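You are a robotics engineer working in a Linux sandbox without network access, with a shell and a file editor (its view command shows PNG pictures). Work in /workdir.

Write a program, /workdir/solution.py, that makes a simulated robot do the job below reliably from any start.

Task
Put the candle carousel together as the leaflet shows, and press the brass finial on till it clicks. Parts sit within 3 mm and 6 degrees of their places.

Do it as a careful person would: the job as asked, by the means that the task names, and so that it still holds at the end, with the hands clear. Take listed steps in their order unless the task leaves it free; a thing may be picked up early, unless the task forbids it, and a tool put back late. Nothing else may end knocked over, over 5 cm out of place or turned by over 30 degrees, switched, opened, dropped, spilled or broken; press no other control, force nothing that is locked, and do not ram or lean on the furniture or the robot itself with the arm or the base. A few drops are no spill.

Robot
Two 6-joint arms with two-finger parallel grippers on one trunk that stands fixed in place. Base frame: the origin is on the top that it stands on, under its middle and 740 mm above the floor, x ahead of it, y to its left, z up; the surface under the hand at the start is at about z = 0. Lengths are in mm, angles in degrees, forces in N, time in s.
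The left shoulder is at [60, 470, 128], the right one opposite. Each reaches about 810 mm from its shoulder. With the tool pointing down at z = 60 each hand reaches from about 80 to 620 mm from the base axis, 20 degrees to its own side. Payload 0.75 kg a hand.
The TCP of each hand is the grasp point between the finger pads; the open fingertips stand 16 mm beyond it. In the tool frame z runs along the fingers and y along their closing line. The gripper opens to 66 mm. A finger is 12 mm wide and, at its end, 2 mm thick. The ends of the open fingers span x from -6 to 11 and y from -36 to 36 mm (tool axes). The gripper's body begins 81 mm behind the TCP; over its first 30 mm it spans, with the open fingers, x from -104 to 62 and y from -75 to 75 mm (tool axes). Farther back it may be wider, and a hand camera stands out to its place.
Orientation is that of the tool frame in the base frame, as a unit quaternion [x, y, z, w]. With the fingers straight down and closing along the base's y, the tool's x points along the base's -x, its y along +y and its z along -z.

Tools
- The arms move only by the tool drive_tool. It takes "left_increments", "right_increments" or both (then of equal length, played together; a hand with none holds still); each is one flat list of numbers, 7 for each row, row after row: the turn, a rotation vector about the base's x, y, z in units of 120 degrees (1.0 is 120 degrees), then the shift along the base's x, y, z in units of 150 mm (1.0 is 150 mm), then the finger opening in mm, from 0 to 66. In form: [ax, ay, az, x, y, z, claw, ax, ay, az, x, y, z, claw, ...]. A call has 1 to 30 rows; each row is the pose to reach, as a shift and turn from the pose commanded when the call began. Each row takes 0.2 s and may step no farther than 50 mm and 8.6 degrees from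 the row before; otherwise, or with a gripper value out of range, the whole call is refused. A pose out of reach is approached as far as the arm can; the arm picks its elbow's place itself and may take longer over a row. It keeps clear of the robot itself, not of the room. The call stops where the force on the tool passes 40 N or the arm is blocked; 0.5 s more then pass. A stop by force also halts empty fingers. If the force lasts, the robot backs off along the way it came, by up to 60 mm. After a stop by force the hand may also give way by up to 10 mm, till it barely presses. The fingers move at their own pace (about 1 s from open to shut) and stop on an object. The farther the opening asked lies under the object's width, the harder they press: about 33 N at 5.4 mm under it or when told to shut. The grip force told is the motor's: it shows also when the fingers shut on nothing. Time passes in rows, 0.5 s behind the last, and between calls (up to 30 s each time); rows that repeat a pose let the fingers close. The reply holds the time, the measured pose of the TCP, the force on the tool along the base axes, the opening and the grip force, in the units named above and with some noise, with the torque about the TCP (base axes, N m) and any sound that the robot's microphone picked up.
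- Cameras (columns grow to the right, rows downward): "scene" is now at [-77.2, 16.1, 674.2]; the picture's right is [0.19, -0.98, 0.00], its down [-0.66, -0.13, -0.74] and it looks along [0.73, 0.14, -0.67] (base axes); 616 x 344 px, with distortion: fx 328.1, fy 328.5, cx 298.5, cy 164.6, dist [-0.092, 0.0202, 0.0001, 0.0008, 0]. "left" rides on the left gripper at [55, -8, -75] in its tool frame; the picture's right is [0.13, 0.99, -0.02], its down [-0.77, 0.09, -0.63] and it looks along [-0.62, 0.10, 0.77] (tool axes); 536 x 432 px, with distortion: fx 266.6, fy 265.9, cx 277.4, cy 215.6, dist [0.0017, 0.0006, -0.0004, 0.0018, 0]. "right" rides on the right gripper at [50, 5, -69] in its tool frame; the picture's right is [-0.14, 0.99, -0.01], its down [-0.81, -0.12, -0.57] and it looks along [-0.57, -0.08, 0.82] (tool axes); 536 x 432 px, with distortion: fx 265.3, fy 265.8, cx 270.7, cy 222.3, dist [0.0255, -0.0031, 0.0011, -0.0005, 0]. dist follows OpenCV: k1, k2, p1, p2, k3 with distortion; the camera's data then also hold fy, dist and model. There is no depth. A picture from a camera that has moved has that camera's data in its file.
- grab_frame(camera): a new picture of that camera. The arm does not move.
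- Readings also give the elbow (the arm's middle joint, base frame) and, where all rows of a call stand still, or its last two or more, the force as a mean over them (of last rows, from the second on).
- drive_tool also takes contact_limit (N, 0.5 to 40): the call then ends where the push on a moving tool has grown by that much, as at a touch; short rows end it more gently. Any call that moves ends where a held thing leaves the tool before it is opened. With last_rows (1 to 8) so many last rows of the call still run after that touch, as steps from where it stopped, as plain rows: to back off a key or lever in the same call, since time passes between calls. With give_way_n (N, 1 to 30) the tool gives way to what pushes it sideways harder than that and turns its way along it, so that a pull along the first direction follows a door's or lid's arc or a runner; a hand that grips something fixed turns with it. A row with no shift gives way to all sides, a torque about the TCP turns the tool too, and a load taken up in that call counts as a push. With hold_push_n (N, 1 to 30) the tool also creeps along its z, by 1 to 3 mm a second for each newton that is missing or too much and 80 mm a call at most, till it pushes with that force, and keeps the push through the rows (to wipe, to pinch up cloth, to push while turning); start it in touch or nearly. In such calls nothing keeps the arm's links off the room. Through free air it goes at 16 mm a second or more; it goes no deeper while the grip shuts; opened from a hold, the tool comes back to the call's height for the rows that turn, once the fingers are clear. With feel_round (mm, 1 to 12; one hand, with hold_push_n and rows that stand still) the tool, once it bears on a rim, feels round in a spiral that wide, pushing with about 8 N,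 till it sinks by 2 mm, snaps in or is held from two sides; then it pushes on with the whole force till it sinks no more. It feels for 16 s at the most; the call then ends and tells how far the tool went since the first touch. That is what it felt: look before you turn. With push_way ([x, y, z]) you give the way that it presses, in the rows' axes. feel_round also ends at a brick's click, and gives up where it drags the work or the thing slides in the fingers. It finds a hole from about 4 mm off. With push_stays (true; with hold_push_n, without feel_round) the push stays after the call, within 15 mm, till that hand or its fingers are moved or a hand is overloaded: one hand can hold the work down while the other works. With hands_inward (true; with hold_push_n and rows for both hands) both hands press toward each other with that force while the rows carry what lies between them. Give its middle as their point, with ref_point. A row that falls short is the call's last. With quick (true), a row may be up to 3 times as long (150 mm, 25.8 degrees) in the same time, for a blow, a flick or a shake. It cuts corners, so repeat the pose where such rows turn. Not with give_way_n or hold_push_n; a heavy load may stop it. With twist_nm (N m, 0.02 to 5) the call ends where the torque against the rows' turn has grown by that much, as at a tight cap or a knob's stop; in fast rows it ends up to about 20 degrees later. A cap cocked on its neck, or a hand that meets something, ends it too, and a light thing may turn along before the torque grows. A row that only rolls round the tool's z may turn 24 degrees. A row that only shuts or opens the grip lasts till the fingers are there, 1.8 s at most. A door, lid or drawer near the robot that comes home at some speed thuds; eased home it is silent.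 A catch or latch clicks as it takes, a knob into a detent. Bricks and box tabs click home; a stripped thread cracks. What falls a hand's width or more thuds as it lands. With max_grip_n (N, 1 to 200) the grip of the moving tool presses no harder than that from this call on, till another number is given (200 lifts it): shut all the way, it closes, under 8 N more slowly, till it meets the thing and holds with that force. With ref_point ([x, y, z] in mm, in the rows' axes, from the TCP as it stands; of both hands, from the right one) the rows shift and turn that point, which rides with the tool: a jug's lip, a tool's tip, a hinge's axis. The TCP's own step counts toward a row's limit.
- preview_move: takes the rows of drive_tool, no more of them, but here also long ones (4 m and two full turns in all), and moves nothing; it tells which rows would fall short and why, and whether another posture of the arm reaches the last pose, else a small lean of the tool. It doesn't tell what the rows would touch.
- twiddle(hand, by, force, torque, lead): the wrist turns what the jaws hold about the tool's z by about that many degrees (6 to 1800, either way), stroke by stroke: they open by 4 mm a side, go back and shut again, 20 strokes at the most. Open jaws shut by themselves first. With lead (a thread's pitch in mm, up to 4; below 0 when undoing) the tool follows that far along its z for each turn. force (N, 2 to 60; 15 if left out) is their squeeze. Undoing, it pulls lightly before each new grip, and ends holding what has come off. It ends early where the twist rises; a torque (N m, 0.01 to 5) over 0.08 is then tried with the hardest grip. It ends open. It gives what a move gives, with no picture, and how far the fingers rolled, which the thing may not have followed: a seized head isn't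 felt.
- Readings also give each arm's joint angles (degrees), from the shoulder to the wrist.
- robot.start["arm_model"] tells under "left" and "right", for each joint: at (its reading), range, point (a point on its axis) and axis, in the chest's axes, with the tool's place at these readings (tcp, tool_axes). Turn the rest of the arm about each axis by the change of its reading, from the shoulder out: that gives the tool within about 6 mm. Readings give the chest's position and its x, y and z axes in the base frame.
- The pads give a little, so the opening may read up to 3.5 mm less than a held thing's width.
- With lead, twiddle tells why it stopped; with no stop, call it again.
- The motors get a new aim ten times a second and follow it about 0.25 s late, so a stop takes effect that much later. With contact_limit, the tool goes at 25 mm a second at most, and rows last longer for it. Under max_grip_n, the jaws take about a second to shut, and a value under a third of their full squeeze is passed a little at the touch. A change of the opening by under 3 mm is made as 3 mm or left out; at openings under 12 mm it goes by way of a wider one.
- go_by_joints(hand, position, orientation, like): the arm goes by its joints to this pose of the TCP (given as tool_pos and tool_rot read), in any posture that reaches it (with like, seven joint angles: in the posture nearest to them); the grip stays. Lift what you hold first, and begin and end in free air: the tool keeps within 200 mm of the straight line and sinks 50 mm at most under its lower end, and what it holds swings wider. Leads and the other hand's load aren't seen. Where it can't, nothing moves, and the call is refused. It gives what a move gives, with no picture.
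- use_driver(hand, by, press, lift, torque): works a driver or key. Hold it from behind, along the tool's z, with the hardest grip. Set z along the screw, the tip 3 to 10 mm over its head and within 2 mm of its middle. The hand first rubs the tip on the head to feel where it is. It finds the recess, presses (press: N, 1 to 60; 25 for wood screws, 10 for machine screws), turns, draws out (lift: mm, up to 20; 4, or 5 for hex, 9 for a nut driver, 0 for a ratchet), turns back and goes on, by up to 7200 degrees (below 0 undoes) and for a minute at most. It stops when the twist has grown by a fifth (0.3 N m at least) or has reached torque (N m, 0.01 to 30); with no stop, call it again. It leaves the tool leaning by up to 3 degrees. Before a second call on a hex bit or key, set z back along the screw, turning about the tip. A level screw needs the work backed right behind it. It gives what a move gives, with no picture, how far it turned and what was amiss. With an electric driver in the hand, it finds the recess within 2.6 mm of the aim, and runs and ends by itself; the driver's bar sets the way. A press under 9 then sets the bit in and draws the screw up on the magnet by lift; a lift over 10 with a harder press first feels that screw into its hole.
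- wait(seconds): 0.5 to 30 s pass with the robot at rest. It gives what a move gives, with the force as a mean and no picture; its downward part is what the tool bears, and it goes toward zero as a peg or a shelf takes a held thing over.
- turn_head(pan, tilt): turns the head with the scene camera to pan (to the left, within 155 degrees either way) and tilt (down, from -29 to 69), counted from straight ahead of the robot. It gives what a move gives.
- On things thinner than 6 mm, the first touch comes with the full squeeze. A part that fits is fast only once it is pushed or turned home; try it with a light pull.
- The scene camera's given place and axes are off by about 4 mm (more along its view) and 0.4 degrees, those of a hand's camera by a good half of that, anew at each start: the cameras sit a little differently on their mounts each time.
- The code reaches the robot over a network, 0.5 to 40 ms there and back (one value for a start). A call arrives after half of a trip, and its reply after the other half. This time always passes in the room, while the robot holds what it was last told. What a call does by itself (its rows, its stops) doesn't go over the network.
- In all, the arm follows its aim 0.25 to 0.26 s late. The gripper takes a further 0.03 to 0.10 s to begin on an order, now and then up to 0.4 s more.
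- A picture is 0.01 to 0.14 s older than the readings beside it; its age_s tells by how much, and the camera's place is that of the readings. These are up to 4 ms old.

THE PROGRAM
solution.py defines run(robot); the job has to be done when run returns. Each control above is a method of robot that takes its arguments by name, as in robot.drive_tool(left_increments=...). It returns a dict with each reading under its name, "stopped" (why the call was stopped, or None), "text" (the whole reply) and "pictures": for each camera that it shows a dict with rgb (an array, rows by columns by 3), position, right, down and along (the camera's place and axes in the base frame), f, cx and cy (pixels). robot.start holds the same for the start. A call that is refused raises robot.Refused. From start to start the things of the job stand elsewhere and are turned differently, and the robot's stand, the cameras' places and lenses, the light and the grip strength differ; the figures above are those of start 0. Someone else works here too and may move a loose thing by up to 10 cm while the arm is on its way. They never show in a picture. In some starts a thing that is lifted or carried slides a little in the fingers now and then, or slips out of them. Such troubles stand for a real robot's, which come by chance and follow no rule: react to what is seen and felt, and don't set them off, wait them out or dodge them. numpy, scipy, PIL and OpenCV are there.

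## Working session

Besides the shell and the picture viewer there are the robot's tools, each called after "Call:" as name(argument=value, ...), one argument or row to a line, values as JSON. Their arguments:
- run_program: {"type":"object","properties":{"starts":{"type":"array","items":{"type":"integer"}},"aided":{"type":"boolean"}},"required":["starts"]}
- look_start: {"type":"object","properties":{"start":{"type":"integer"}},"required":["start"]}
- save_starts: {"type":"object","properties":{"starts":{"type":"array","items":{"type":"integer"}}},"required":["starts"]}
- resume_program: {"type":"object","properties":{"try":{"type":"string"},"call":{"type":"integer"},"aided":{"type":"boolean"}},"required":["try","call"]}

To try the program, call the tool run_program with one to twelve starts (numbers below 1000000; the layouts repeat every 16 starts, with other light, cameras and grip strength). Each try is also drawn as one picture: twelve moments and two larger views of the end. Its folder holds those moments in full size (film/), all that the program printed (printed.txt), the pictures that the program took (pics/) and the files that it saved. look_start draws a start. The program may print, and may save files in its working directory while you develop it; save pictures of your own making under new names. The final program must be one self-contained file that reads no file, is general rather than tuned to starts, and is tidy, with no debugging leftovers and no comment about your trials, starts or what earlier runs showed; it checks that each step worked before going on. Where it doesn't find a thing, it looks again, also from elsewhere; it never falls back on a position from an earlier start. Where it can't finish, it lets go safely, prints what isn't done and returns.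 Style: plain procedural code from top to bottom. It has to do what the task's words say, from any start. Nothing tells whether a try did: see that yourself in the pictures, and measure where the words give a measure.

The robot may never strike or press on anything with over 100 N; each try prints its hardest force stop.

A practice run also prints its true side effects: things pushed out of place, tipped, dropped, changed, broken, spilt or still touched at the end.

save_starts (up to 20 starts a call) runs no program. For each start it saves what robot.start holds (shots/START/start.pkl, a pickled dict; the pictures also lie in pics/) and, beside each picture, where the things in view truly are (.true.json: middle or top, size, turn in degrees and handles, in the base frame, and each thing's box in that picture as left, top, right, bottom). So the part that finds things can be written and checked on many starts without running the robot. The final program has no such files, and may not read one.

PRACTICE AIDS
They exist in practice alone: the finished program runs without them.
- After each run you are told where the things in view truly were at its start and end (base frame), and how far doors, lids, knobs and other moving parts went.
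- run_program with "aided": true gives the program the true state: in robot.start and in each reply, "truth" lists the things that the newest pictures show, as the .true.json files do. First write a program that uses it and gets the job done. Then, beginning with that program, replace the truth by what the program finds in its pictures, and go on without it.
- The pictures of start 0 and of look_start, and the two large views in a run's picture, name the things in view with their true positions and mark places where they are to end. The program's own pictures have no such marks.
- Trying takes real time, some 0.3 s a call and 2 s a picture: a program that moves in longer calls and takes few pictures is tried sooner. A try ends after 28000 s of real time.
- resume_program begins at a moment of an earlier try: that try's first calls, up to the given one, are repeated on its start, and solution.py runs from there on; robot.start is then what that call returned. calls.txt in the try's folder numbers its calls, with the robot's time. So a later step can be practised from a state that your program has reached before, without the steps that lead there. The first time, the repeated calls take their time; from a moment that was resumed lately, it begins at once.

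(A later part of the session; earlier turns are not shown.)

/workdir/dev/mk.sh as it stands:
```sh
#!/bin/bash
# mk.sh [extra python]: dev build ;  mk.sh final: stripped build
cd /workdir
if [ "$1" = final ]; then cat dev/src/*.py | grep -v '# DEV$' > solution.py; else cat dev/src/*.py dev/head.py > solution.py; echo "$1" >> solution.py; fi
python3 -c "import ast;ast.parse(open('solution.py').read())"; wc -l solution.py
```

View /workdir/runs/034_start180/film.png

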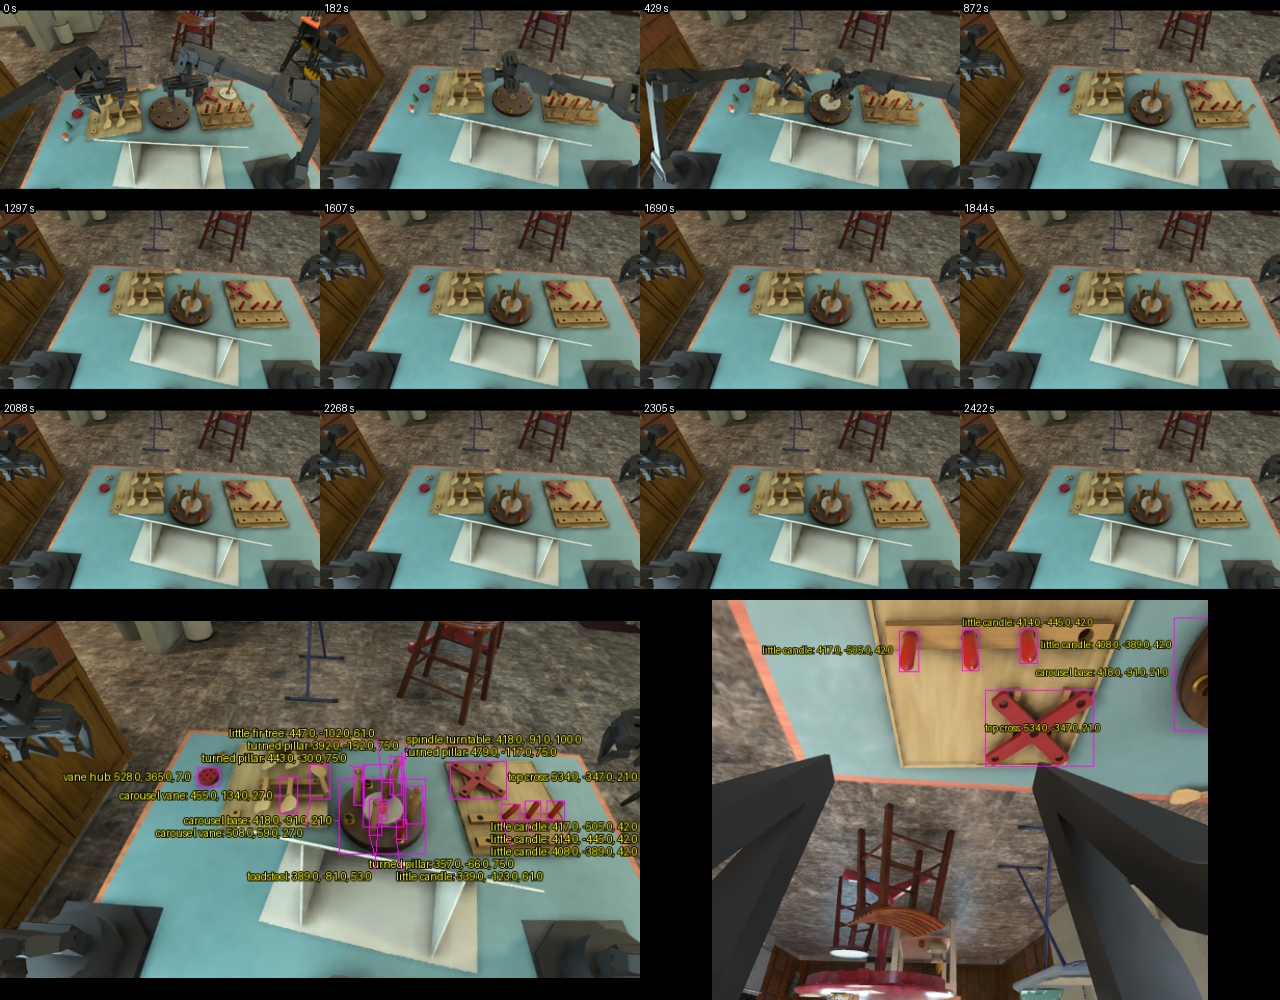

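View /workdir/runs/034_start183/film.png

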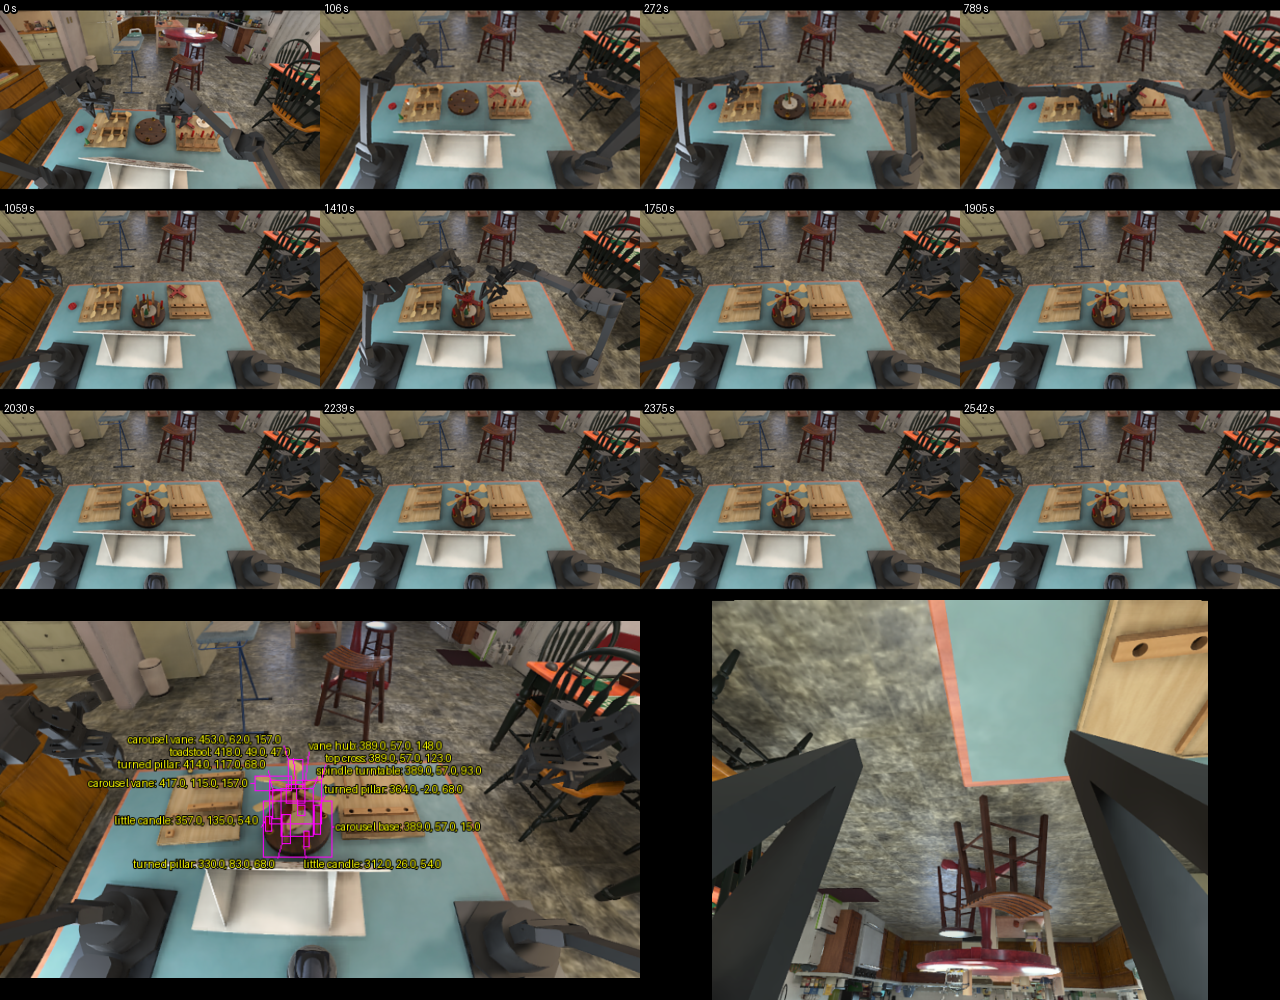

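```bash
cd /workdir && df -h /workdir | tail -1 && du -sh runs && bash dev/mk.sh ""
```

```text
/dev/vda        252G   38G   44G  47% /
34G	runs
2371 solution.py
```

Call:
run_program(
  starts=[180,183,196,199,215,185,186,187],
  aided=true,
)

```text
start 180: the program ran to its end; ended at 1855 s after 1218 calls; force stops 0; side effects: none; picture: runs/035_start180/film.png
truly, at the start (base frame, mm): carousel base middle [469.0, -103.0, 21.0], turned 76.0 degrees; turned pillar middle [361.0, -460.0, 72.0], turned 87.0 degrees; little candle middle [425.0, -463.0, 42.0], turned 87.0 degrees; turned pillar middle [364.0, -400.0, 72.0], turned 87.0 degrees; little candle middle [428.0, -404.0, 42.0], turned 87.0 degrees; turned pillar middle [367.0, -340.0, 72.0], turned 87.0 degrees; little candle middle [432.0, -344.0, 42.0], turned 87.0 degrees; turned pillar middle [370.0, -281.0, 72.0], turned 87.0 degrees; little candle middle [435.0, -284.0, 42.0], turned 87.0 degrees; spindle turntable middle [551.0, -448.0, 82.0], turned 87.0 degrees; top cross middle [558.0, -319.0, 21.0], turned 87.0 degrees; little fir tree middle [437.0, 377.0, 34.0], turned -142.0 degrees; toadstool middle [375.0, 377.0, 25.0], turned -137.0 degrees; vane hub middle [528.0, 365.0, 7.0], turned -75.0 degrees; carousel vane middle [508.0, 59.0, 27.0], turned 19.0 degrees; carousel vane middle [455.0, 134.0, 27.0], turned -178.0 degrees
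truly, at the end (base frame, mm): carousel base middle [419.0, -88.0, 21.0], turned 23.0 degrees; turned pillar middle [358.0, -63.0, 75.0], turned -63.0 degrees; little candle middle [498.0, -54.0, 60.0], turned 17.0 degrees; turned pillar middle [444.0, -27.0, 75.0], turned -173.0 degrees; little candle middle [386.0, -9.0, 60.0], turned 177.0 degrees; turned pillar middle [480.0, -112.0, 75.0], turned -50.0 degrees; little candle middle [340.0, -122.0, 60.0], turned 116.0 degrees; turned pillar middle [395.0, -149.0, 75.0], turned -47.0 degrees; little candle middle [453.0, -166.0, 60.0], turned 75.0 degrees; spindle turntable middle [419.0, -88.0, 100.0], turned -21.0 degrees; top cross middle [419.0, -88.0, 131.0], turned -157.0 degrees; little fir tree middle [448.0, -99.0, 61.0], turned -43.0 degrees; toadstool middle [390.0, -77.0, 53.0], turned -72.0 degrees; vane hub middle [419.0, -88.0, 157.0], turned -119.0 degrees; carousel vane middle [386.0, -32.0, 165.0], turned 121.0 degrees; carousel vane middle [453.0, -145.0, 165.0], turned -59.0 degrees
Looking again, as the vane is not where it was put.
Looking again, as the base is not where it was.
The carousel is complete, with the finial pressed home.

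start 183: the program ran to its end; ended at 1598 s after 1109 calls; force stops 0; side effects: none; picture: runs/035_start183/film.png
truly, at the start (base frame, mm): carousel base middle [475.0, 95.0, 15.0], turned 85.0 degrees; turned pillar middle [391.0, -282.0, 65.0], turned 92.0 degrees; little candle middle [455.0, -279.0, 36.0], turned 92.0 degrees; turned pillar middle [389.0, -224.0, 65.0], turned 92.0 degrees; little candle middle [452.0, -221.0, 36.0], turned 92.0 degrees; turned pillar middle [387.0, -165.0, 65.0], turned 92.0 degrees; little candle middle [450.0, -163.0, 36.0], turned 92.0 degrees; turned pillar middle [384.0, -107.0, 65.0], turned 92.0 degrees; little candle middle [427.0, -94.0, 36.0], turned 45.0 degrees; spindle turntable middle [575.0, -253.0, 75.0], turned 92.0 degrees; top cross middle [570.0, -126.0, 15.0], turned 92.0 degrees; little fir tree middle [320.0, 450.0, 36.0], turned -95.0 degrees; toadstool middle [440.0, 452.0, 27.0], turned -45.0 degrees; vane hub middle [421.0, 568.0, 2.0], turned 46.0 degrees; carousel vane middle [411.0, 266.0, 22.0], turned -172.0 degrees; carousel vane middle [403.0, 326.0, 22.0], turned -172.0 degrees
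truly, at the end (base frame, mm): carousel base middle [394.0, 52.0, 15.0], turned -35.0 degrees; turned pillar middle [458.0, 63.0, 68.0], turned -104.0 degrees; little candle middle [442.0, 121.0, 54.0], turned -156.0 degrees; turned pillar middle [331.0, 40.0, 68.0], turned -132.0 degrees; little candle middle [347.0, -17.0, 54.0], turned 89.0 degrees; turned pillar middle [406.0, -12.0, 68.0], turned -65.0 degrees; little candle middle [463.0, 4.0, 54.0], turned 55.0 degrees; turned pillar middle [383.0, 116.0, 68.0], turned 53.0 degrees; little candle middle [325.0, 99.0, 54.0], turned -58.0 degrees; spindle turntable middle [395.0, 52.0, 93.0], turned 96.0 degrees; top cross middle [394.0, 52.0, 123.0], turned 145.0 degrees; little fir tree middle [398.0, 21.0, 55.0], turned 153.0 degrees; toadstool middle [391.0, 81.0, 47.0], turned 72.0 degrees; vane hub middle [395.0, 51.0, 148.0], turned -56.0 degrees; carousel vane middle [366.0, -6.0, 157.0], turned -116.0 degrees; carousel vane middle [423.0, 109.0, 157.0], turned 64.0 degrees
The carousel is complete, with the finial pressed home.

start 196: the program ran to its end; ended at 1942 s after 1254 calls; force stops 0; side effects: none; picture: runs/035_start196/film.png
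truly, at the start (base frame, mm): carousel base middle [469.0, -103.0, 21.0], turned 76.0 degrees; turned pillar middle [361.0, -460.0, 72.0], turned 87.0 degrees; little candle middle [425.0, -463.0, 42.0], turned 87.0 degrees; turned pillar middle [364.0, -400.0, 72.0], turned 87.0 degrees; little candle middle [428.0, -404.0, 42.0], turned 87.0 degrees; turned pillar middle [367.0, -340.0, 72.0], turned 87.0 degrees; little candle middle [432.0, -344.0, 42.0], turned 87.0 degrees; turned pillar middle [370.0, -281.0, 72.0], turned 87.0 degrees; little candle middle [435.0, -284.0, 42.0], turned 87.0 degrees; spindle turntable middle [551.0, -448.0, 82.0], turned 87.0 degrees; top cross middle [558.0, -319.0, 21.0], turned 87.0 degrees; little fir tree middle [437.0, 377.0, 34.0], turned -142.0 degrees; toadstool middle [375.0, 377.0, 25.0], turned -137.0 degrees; vane hub middle [528.0, 365.0, 7.0], turned -75.0 degrees; carousel vane middle [508.0, 59.0, 27.0], turned 19.0 degrees; carousel vane middle [455.0, 134.0, 27.0], turned -178.0 degrees
truly, at the end (base frame, mm): carousel base middle [412.0, -90.0, 21.0], turned 22.0 degrees; turned pillar middle [351.0, -65.0, 75.0], turned -40.0 degrees; little candle middle [491.0, -58.0, 60.0], turned 20.0 degrees; turned pillar middle [438.0, -30.0, 75.0], turned -177.0 degrees; little candle middle [380.0, -11.0, 60.0], turned 170.0 degrees; turned pillar middle [472.0, -116.0, 75.0], turned -46.0 degrees; little candle middle [444.0, -170.0, 60.0], turned -164.0 degrees; turned pillar middle [386.0, -152.0, 75.0], turned -41.0 degrees; little candle middle [333.0, -123.0, 60.0], turned -36.0 degrees; spindle turntable middle [412.0, -91.0, 100.0], turned -19.0 degrees; top cross middle [411.0, -91.0, 131.0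], turned -158.0 degrees; little fir tree middle [441.0, -101.0, 61.0], turned -39.0 degrees; toadstool middle [383.0, -80.0, 53.0], turned 62.0 degrees; vane hub middle [412.0, -91.0, 157.0], turned 55.0 degrees; carousel vane middle [384.0, -31.0, 165.0], turned 115.0 degrees; carousel vane middle [375.0, -145.0, 165.0], turned -125.0 degrees
Looking again, as a pose is out of the left arm's reach.
The carousel is complete, with the finial pressed home.

start 199: the program ran to its end; ended at 1668 s after 1088 calls; force stops 0; side effects: none; picture: runs/035_start199/film.png
truly, at the start (base frame, mm): carousel base middle [475.0, 95.0, 15.0], turned 85.0 degrees; turned pillar middle [391.0, -282.0, 65.0], turned 92.0 degrees; little candle middle [455.0, -279.0, 36.0], turned 92.0 degrees; turned pillar middle [389.0, -224.0, 65.0], turned 92.0 degrees; little candle middle [452.0, -221.0, 36.0], turned 92.0 degrees; turned pillar middle [387.0, -165.0, 65.0], turned 92.0 degrees; little candle middle [450.0, -163.0, 36.0], turned 92.0 degrees; turned pillar middle [384.0, -107.0, 65.0], turned 92.0 degrees; little candle middle [427.0, -94.0, 36.0], turned 45.0 degrees; spindle turntable middle [575.0, -253.0, 75.0], turned 92.0 degrees; top cross middle [570.0, -126.0, 15.0], turned 92.0 degrees; little fir tree middle [320.0, 450.0, 36.0], turned -95.0 degrees; toadstool middle [440.0, 452.0, 27.0], turned -45.0 degrees; vane hub middle [421.0, 568.0, 2.0], turned 46.0 degrees; carousel vane middle [411.0, 266.0, 22.0], turned -172.0 degrees; carousel vane middle [403.0, 326.0, 22.0], turned -172.0 degrees
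truly, at the end (base frame, mm): carousel base middle [389.0, 56.0, 15.0], turned -157.0 degrees; turned pillar middle [365.0, -4.0, 68.0], turned 137.0 degrees; little candle middle [422.0, -21.0, 54.0], turned -157.0 degrees; turned pillar middle [414.0, 116.0, 68.0], turned 135.0 degrees; little candle middle [312.0, 24.0, 54.0], turned 84.0 degrees; turned pillar middle [329.0, 81.0, 68.0], turned 85.0 degrees; little candle middle [357.0, 133.0, 54.0], turned -10.0 degrees; turned pillar middle [449.0, 32.0, 68.0], turned -59.0 degrees; little candle middle [466.0, 89.0, 54.0], turned -155.0 degrees; spindle turntable middle [389.0, 56.0, 93.0], turned -22.0 degrees; top cross middle [389.0, 56.0, 123.0], turned 113.0 degrees; little fir tree middle [361.0, 68.0, 55.0], turned -11.0 degrees; toadstool middle [417.0, 45.0, 47.0], turned -162.0 degrees; vane hub middle [389.0, 56.0, 148.0], turned -118.0 degrees; carousel vane middle [453.0, 58.0, 157.0], turned 2.0 degrees; carousel vane middle [324.0, 54.0, 157.0], turned -178.0 degrees
Looking again, as the base is not where it was.
The carousel is complete, with the finial pressed home.

start 215: the program ran to its end; ended at 1528 s after 796 calls; force stops 0; side effects: none; picture: runs/035_start215/film.png
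truly, at the start (base frame, mm): carousel base middle [475.0, 95.0, 15.0], turned 85.0 degrees; turned pillar middle [391.0, -282.0, 65.0], turned 92.0 degrees; little candle middle [455.0, -279.0, 36.0], turned 92.0 degrees; turned pillar middle [389.0, -224.0, 65.0], turned 92.0 degrees; little candle middle [452.0, -221.0, 36.0], turned 92.0 degrees; turned pillar middle [387.0, -165.0, 65.0], turned 92.0 degrees; little candle middle [450.0, -163.0, 36.0], turned 92.0 degrees; turned pillar middle [384.0, -107.0, 65.0], turned 92.0 degrees; little candle middle [427.0, -94.0, 36.0], turned 45.0 degrees; spindle turntable middle [575.0, -253.0, 75.0], turned 92.0 degrees; top cross middle [570.0, -126.0, 15.0], turned 92.0 degrees; little fir tree middle [320.0, 450.0, 36.0], turned -95.0 degrees; toadstool middle [440.0, 452.0, 27.0], turned -45.0 degrees; vane hub middle [421.0, 568.0, 2.0], turned 46.0 degrees; carousel vane middle [411.0, 266.0, 22.0], turned -172.0 degrees; carousel vane middle [403.0, 326.0, 22.0], turned -172.0 degrees
truly, at the end (base frame, mm): carousel base middle [392.0, 58.0, 15.0], turned 84.0 degrees; turned pillar middle [391.0, -282.0, 65.0], turned 92.0 degrees; little candle middle [455.0, -279.0, 36.0], turned 92.0 degrees; turned pillar middle [389.0, -224.0, 65.0], turned 92.0 degrees; little candle middle [452.0, -221.0, 36.0], turned 92.0 degrees; turned pillar middle [387.0, -165.0, 65.0], turned 92.0 degrees; little candle middle [450.0, -163.0, 36.0], turned 92.0 degrees; turned pillar middle [384.0, -107.0, 65.0], turned 92.0 degrees; little candle middle [427.0, -94.0, 36.0], turned 45.0 degrees; spindle turntable middle [392.0, 58.0, 93.0], turned 38.0 degrees; top cross middle [570.0, -126.0, 15.0], turned 92.0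 degrees; little fir tree middle [320.0, 450.0, 36.0], turned -95.0 degrees; toadstool middle [440.0, 452.0, 27.0], turned -45.0 degrees; vane hub middle [421.0, 568.0, 2.0], turned 46.0 degrees; carousel vane middle [411.0, 266.0, 22.0], turned -172.0 degrees; carousel vane middle [403.0, 326.0, 22.0], turned -172.0 degrees
Looking again, as the tree was not found.
Looking again, as the tree was not found.
Looking again, as the tree was not found.
Looking again, as the tree was not found.
Looking again, as the tree was not found.
Looking again, as the tree was not found.
Looking again, as the tree was not found.
Looking again, as the tree was not found.
Looking again, as the tree was not found.
Not fitted: tree, toadstool, pillar, pillar, pillar, pillar, candle, candle, candle, candle, cross, hub, vane, vane, vane, vane, vane, vane, finial.

start 185: the program ran to its end; ended at 1770 s after 1252 calls; force stops 0; side effects: none; picture: runs/035_start185/film.png
truly, at the start (base frame, mm): carousel base middle [391.0, 91.0, 15.0], turned 93.0 degrees; turned pillar middle [375.0, -296.0, 65.0], turned 91.0 degrees; little candle middle [438.0, -294.0, 36.0], turned 91.0 degrees; turned pillar middle [374.0, -237.0, 65.0], turned 91.0 degrees; little candle middle [437.0, -236.0, 36.0], turned 91.0 degrees; turned pillar middle [372.0, -178.0, 65.0], turned 91.0 degrees; little candle middle [436.0, -177.0, 36.0], turned 91.0 degrees; turned pillar middle [371.0, -120.0, 65.0], turned 91.0 degrees; little candle middle [435.0, -118.0, 36.0], turned 89.0 degrees; spindle turntable middle [560.0, -270.0, 75.0], turned 91.0 degrees; top cross middle [557.0, -143.0, 15.0], turned 91.0 degrees; little fir tree middle [506.0, 532.0, 27.0], turned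 176.0 degrees; toadstool middle [550.0, 539.0, 19.0], turned -165.0 degrees; vane hub middle [277.0, 522.0, 1.0], turned -21.0 degrees; carousel vane middle [373.0, 260.0, 21.0], turned -177.0 degrees; carousel vane middle [370.0, 320.0, 21.0], turned -177.0 degrees
truly, at the end (base frame, mm): carousel base middle [384.0, 47.0, 15.0], turned 143.0 degrees; turned pillar middle [376.0, 112.0, 68.0], turned -122.0 degrees; little candle middle [317.0, 98.0, 53.0], turned -2.0 degrees; turned pillar middle [393.0, -17.0, 68.0], turned -63.0 degrees; little candle middle [435.0, 114.0, 53.0], turned -67.0 degrees; turned pillar middle [449.0, 56.0, 68.0], turned -94.0 degrees; little candle middle [333.0, -20.0, 53.0], turned 125.0 degrees; turned pillar middle [319.0, 39.0, 68.0], turned -104.0 degrees; little candle middle [451.0, -4.0, 53.0], turned 180.0 degrees; spindle turntable middle [384.0, 47.0, 93.0], turned 94.0 degrees; top cross middle [384.0, 47.0, 123.0], turned 143.0 degrees; little fir tree middle [386.0, 17.0, 55.0], turned -91.0 degrees; toadstool middle [382.0, 77.0, 46.0], turned 68.0 degrees; vane hub middle [384.0, 47.0, 148.0], turned -116.0 degrees; carousel vane middle [320.0, 43.0, 157.0], turned -176.0 degrees; carousel vane middle [348.0, 101.0, 157.0], turned 124.0 degrees
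The carousel is complete, with the finial pressed home.

start 186: the program ran to its end; ended at 1747 s after 1205 calls; force stops 0; side effects: none; picture: runs/035_start186/film.png
truly, at the start (base frame, mm): carousel base middle [528.0, -101.0, 17.0], turned 82.0 degrees; turned pillar middle [423.0, -437.0, 66.0], turned 88.0 degrees; little candle middle [484.0, -439.0, 38.0], turned 88.0 degrees; turned pillar middle [425.0, -380.0, 66.0], turned 88.0 degrees; little candle middle [486.0, -382.0, 38.0], turned 88.0 degrees; turned pillar middle [427.0, -323.0, 66.0], turned 88.0 degrees; little candle middle [488.0, -325.0, 38.0], turned 88.0 degrees; turned pillar middle [429.0, -266.0, 66.0], turned 42.0 degrees; little candle middle [490.0, -269.0, 38.0], turned 29.0 degrees; spindle turntable middle [603.0, -422.0, 76.0], turned 88.0 degrees; top cross middle [607.0, -299.0, 17.0], turned 88.0 degrees; little fir tree middle [609.0, 373.0, 30.0], turned -115.0 degrees; toadstool middle [488.0, 380.0, 21.0], turned -123.0 degrees; vane hub middle [681.0, 397.0, 4.0], turned 172.0 degrees; carousel vane middle [520.0, 74.0, 8.0], turned 11.0 degrees; carousel vane middle [471.0, 179.0, 23.0], turned 179.0 degrees
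truly, at the end (base frame, mm): carousel base middle [451.0, -62.0, 17.0], turned -18.0 degrees; turned pillar middle [395.0, -91.0, 69.0], turned 22.0 degrees; little candle middle [426.0, -139.0, 55.0], turned 4.0 degrees; turned pillar middle [422.0, -6.0, 69.0], turned -83.0 degrees; little candle middle [528.0, -87.0, 55.0], turned 72.0 degrees; turned pillar middle [480.0, -118.0, 69.0], turned -32.0 degrees; little candle middle [475.0, 16.0, 55.0], turned 12.0 degrees; turned pillar middle [506.0, -33.0, 69.0], turned -145.0 degrees; little candle middle [373.0, -37.0, 55.0], turned -1.0 degrees; spindle turntable middle [451.0, -62.0, 93.0], turned 116.0 degrees; top cross middle [451.0, -62.0, 122.0], turned 162.0 degrees; little fir tree middle [464.0, -88.0, 56.0], turned -20.0 degrees; toadstool middle [438.0, -35.0, 48.0], turned 28.0 degrees; vane hub middle [451.0, -61.0, 147.0], turned 59.0 degrees; carousel vane middle [421.0, -7.0, 155.0], turned 119.0 degrees; carousel vane middle [483.0, -8.0, 155.0], turned 59.0 degrees
The carousel is complete, with the finial pressed home.

start 187: the program ran to its end; ended at 2154 s after 1382 calls; force stops 0; side effects: none; picture: runs/035_start187/film.png
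truly, at the start (base frame, mm): carousel base middle [448.0, 32.0, 12.0], turned 85.0 degrees; turned pillar middle [374.0, -327.0, 62.0], turned 90.0 degrees; little candle middle [437.0, -328.0, 33.0], turned 90.0 degrees; turned pillar middle [374.0, -269.0, 62.0], turned 90.0 degrees; little candle middle [438.0, -269.0, 33.0], turned 90.0 degrees; turned pillar middle [375.0, -210.0, 62.0], turned 90.0 degrees; little candle middle [438.0, -210.0, 33.0], turned 90.0 degrees; turned pillar middle [375.0, -151.0, 62.0], turned 106.0 degrees; little candle middle [414.0, -141.0, 33.0], turned -73.0 degrees; spindle turntable middle [560.0, -307.0, 73.0], turned 90.0 degrees; top cross middle [561.0, -180.0, 12.0], turned 90.0 degrees; little fir tree middle [440.0, 389.0, 32.0], turned -162.0 degrees; toadstool middle [613.0, 504.0, 16.0], turned -111.0 degrees; vane hub middle [479.0, 497.0, -2.0], turned 94.0 degrees; carousel vane middle [478.0, 205.0, 18.0], turned -168.0 degrees; carousel vane middle [481.0, 262.0, 18.0], turned -169.0 degrees
truly, at the end (base frame, mm): carousel base middle [418.0, 8.0, 12.0], turned -31.0 degrees; turned pillar middle [481.0, 24.0, 65.0], turned -106.0 degrees; little candle middle [375.0, -64.0, 51.0], turned -20.0 degrees; turned pillar middle [355.0, -8.0, 65.0], turned -154.0 degrees; little candle middle [490.0, -35.0, 51.0], turned 42.0 degrees; turned pillar middle [402.0, 71.0, 65.0], turned -154.0 degrees; little candle middle [345.0, 51.0, 51.0], turned -165.0 degrees; turned pillar middle [434.0, -55.0, 65.0], turned -56.0 degrees; little candle middle [461.0, 80.0, 51.0], turned 138.0 degrees; spindle turntable middle [418.0, 8.0, 90.0], turned 103.0 degrees; top cross middle [418.0, 9.0, 121.0], turned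 149.0 degrees; little fir tree middle [424.0, -21.0, 52.0], turned -155.0 degrees; toadstool middle [412.0, 38.0, 44.0], turned -169.0 degrees; vane hub middle [418.0, 8.0, 146.0], turned -113.0 degrees; carousel vane middle [379.0, 60.0, 154.0], turned 127.0 degrees; carousel vane middle [393.0, -52.0, 154.0], turned -113.0 degrees
Looking again, as the vane is not where it was.
Looking again, as the vane is not where it was put.
Looking again, as the vane is not where it was put.
Looking again, as the vane is not where it was put.
Looking again, as the vane is not where it was put.
The carousel is complete, with the finial pressed home.
```

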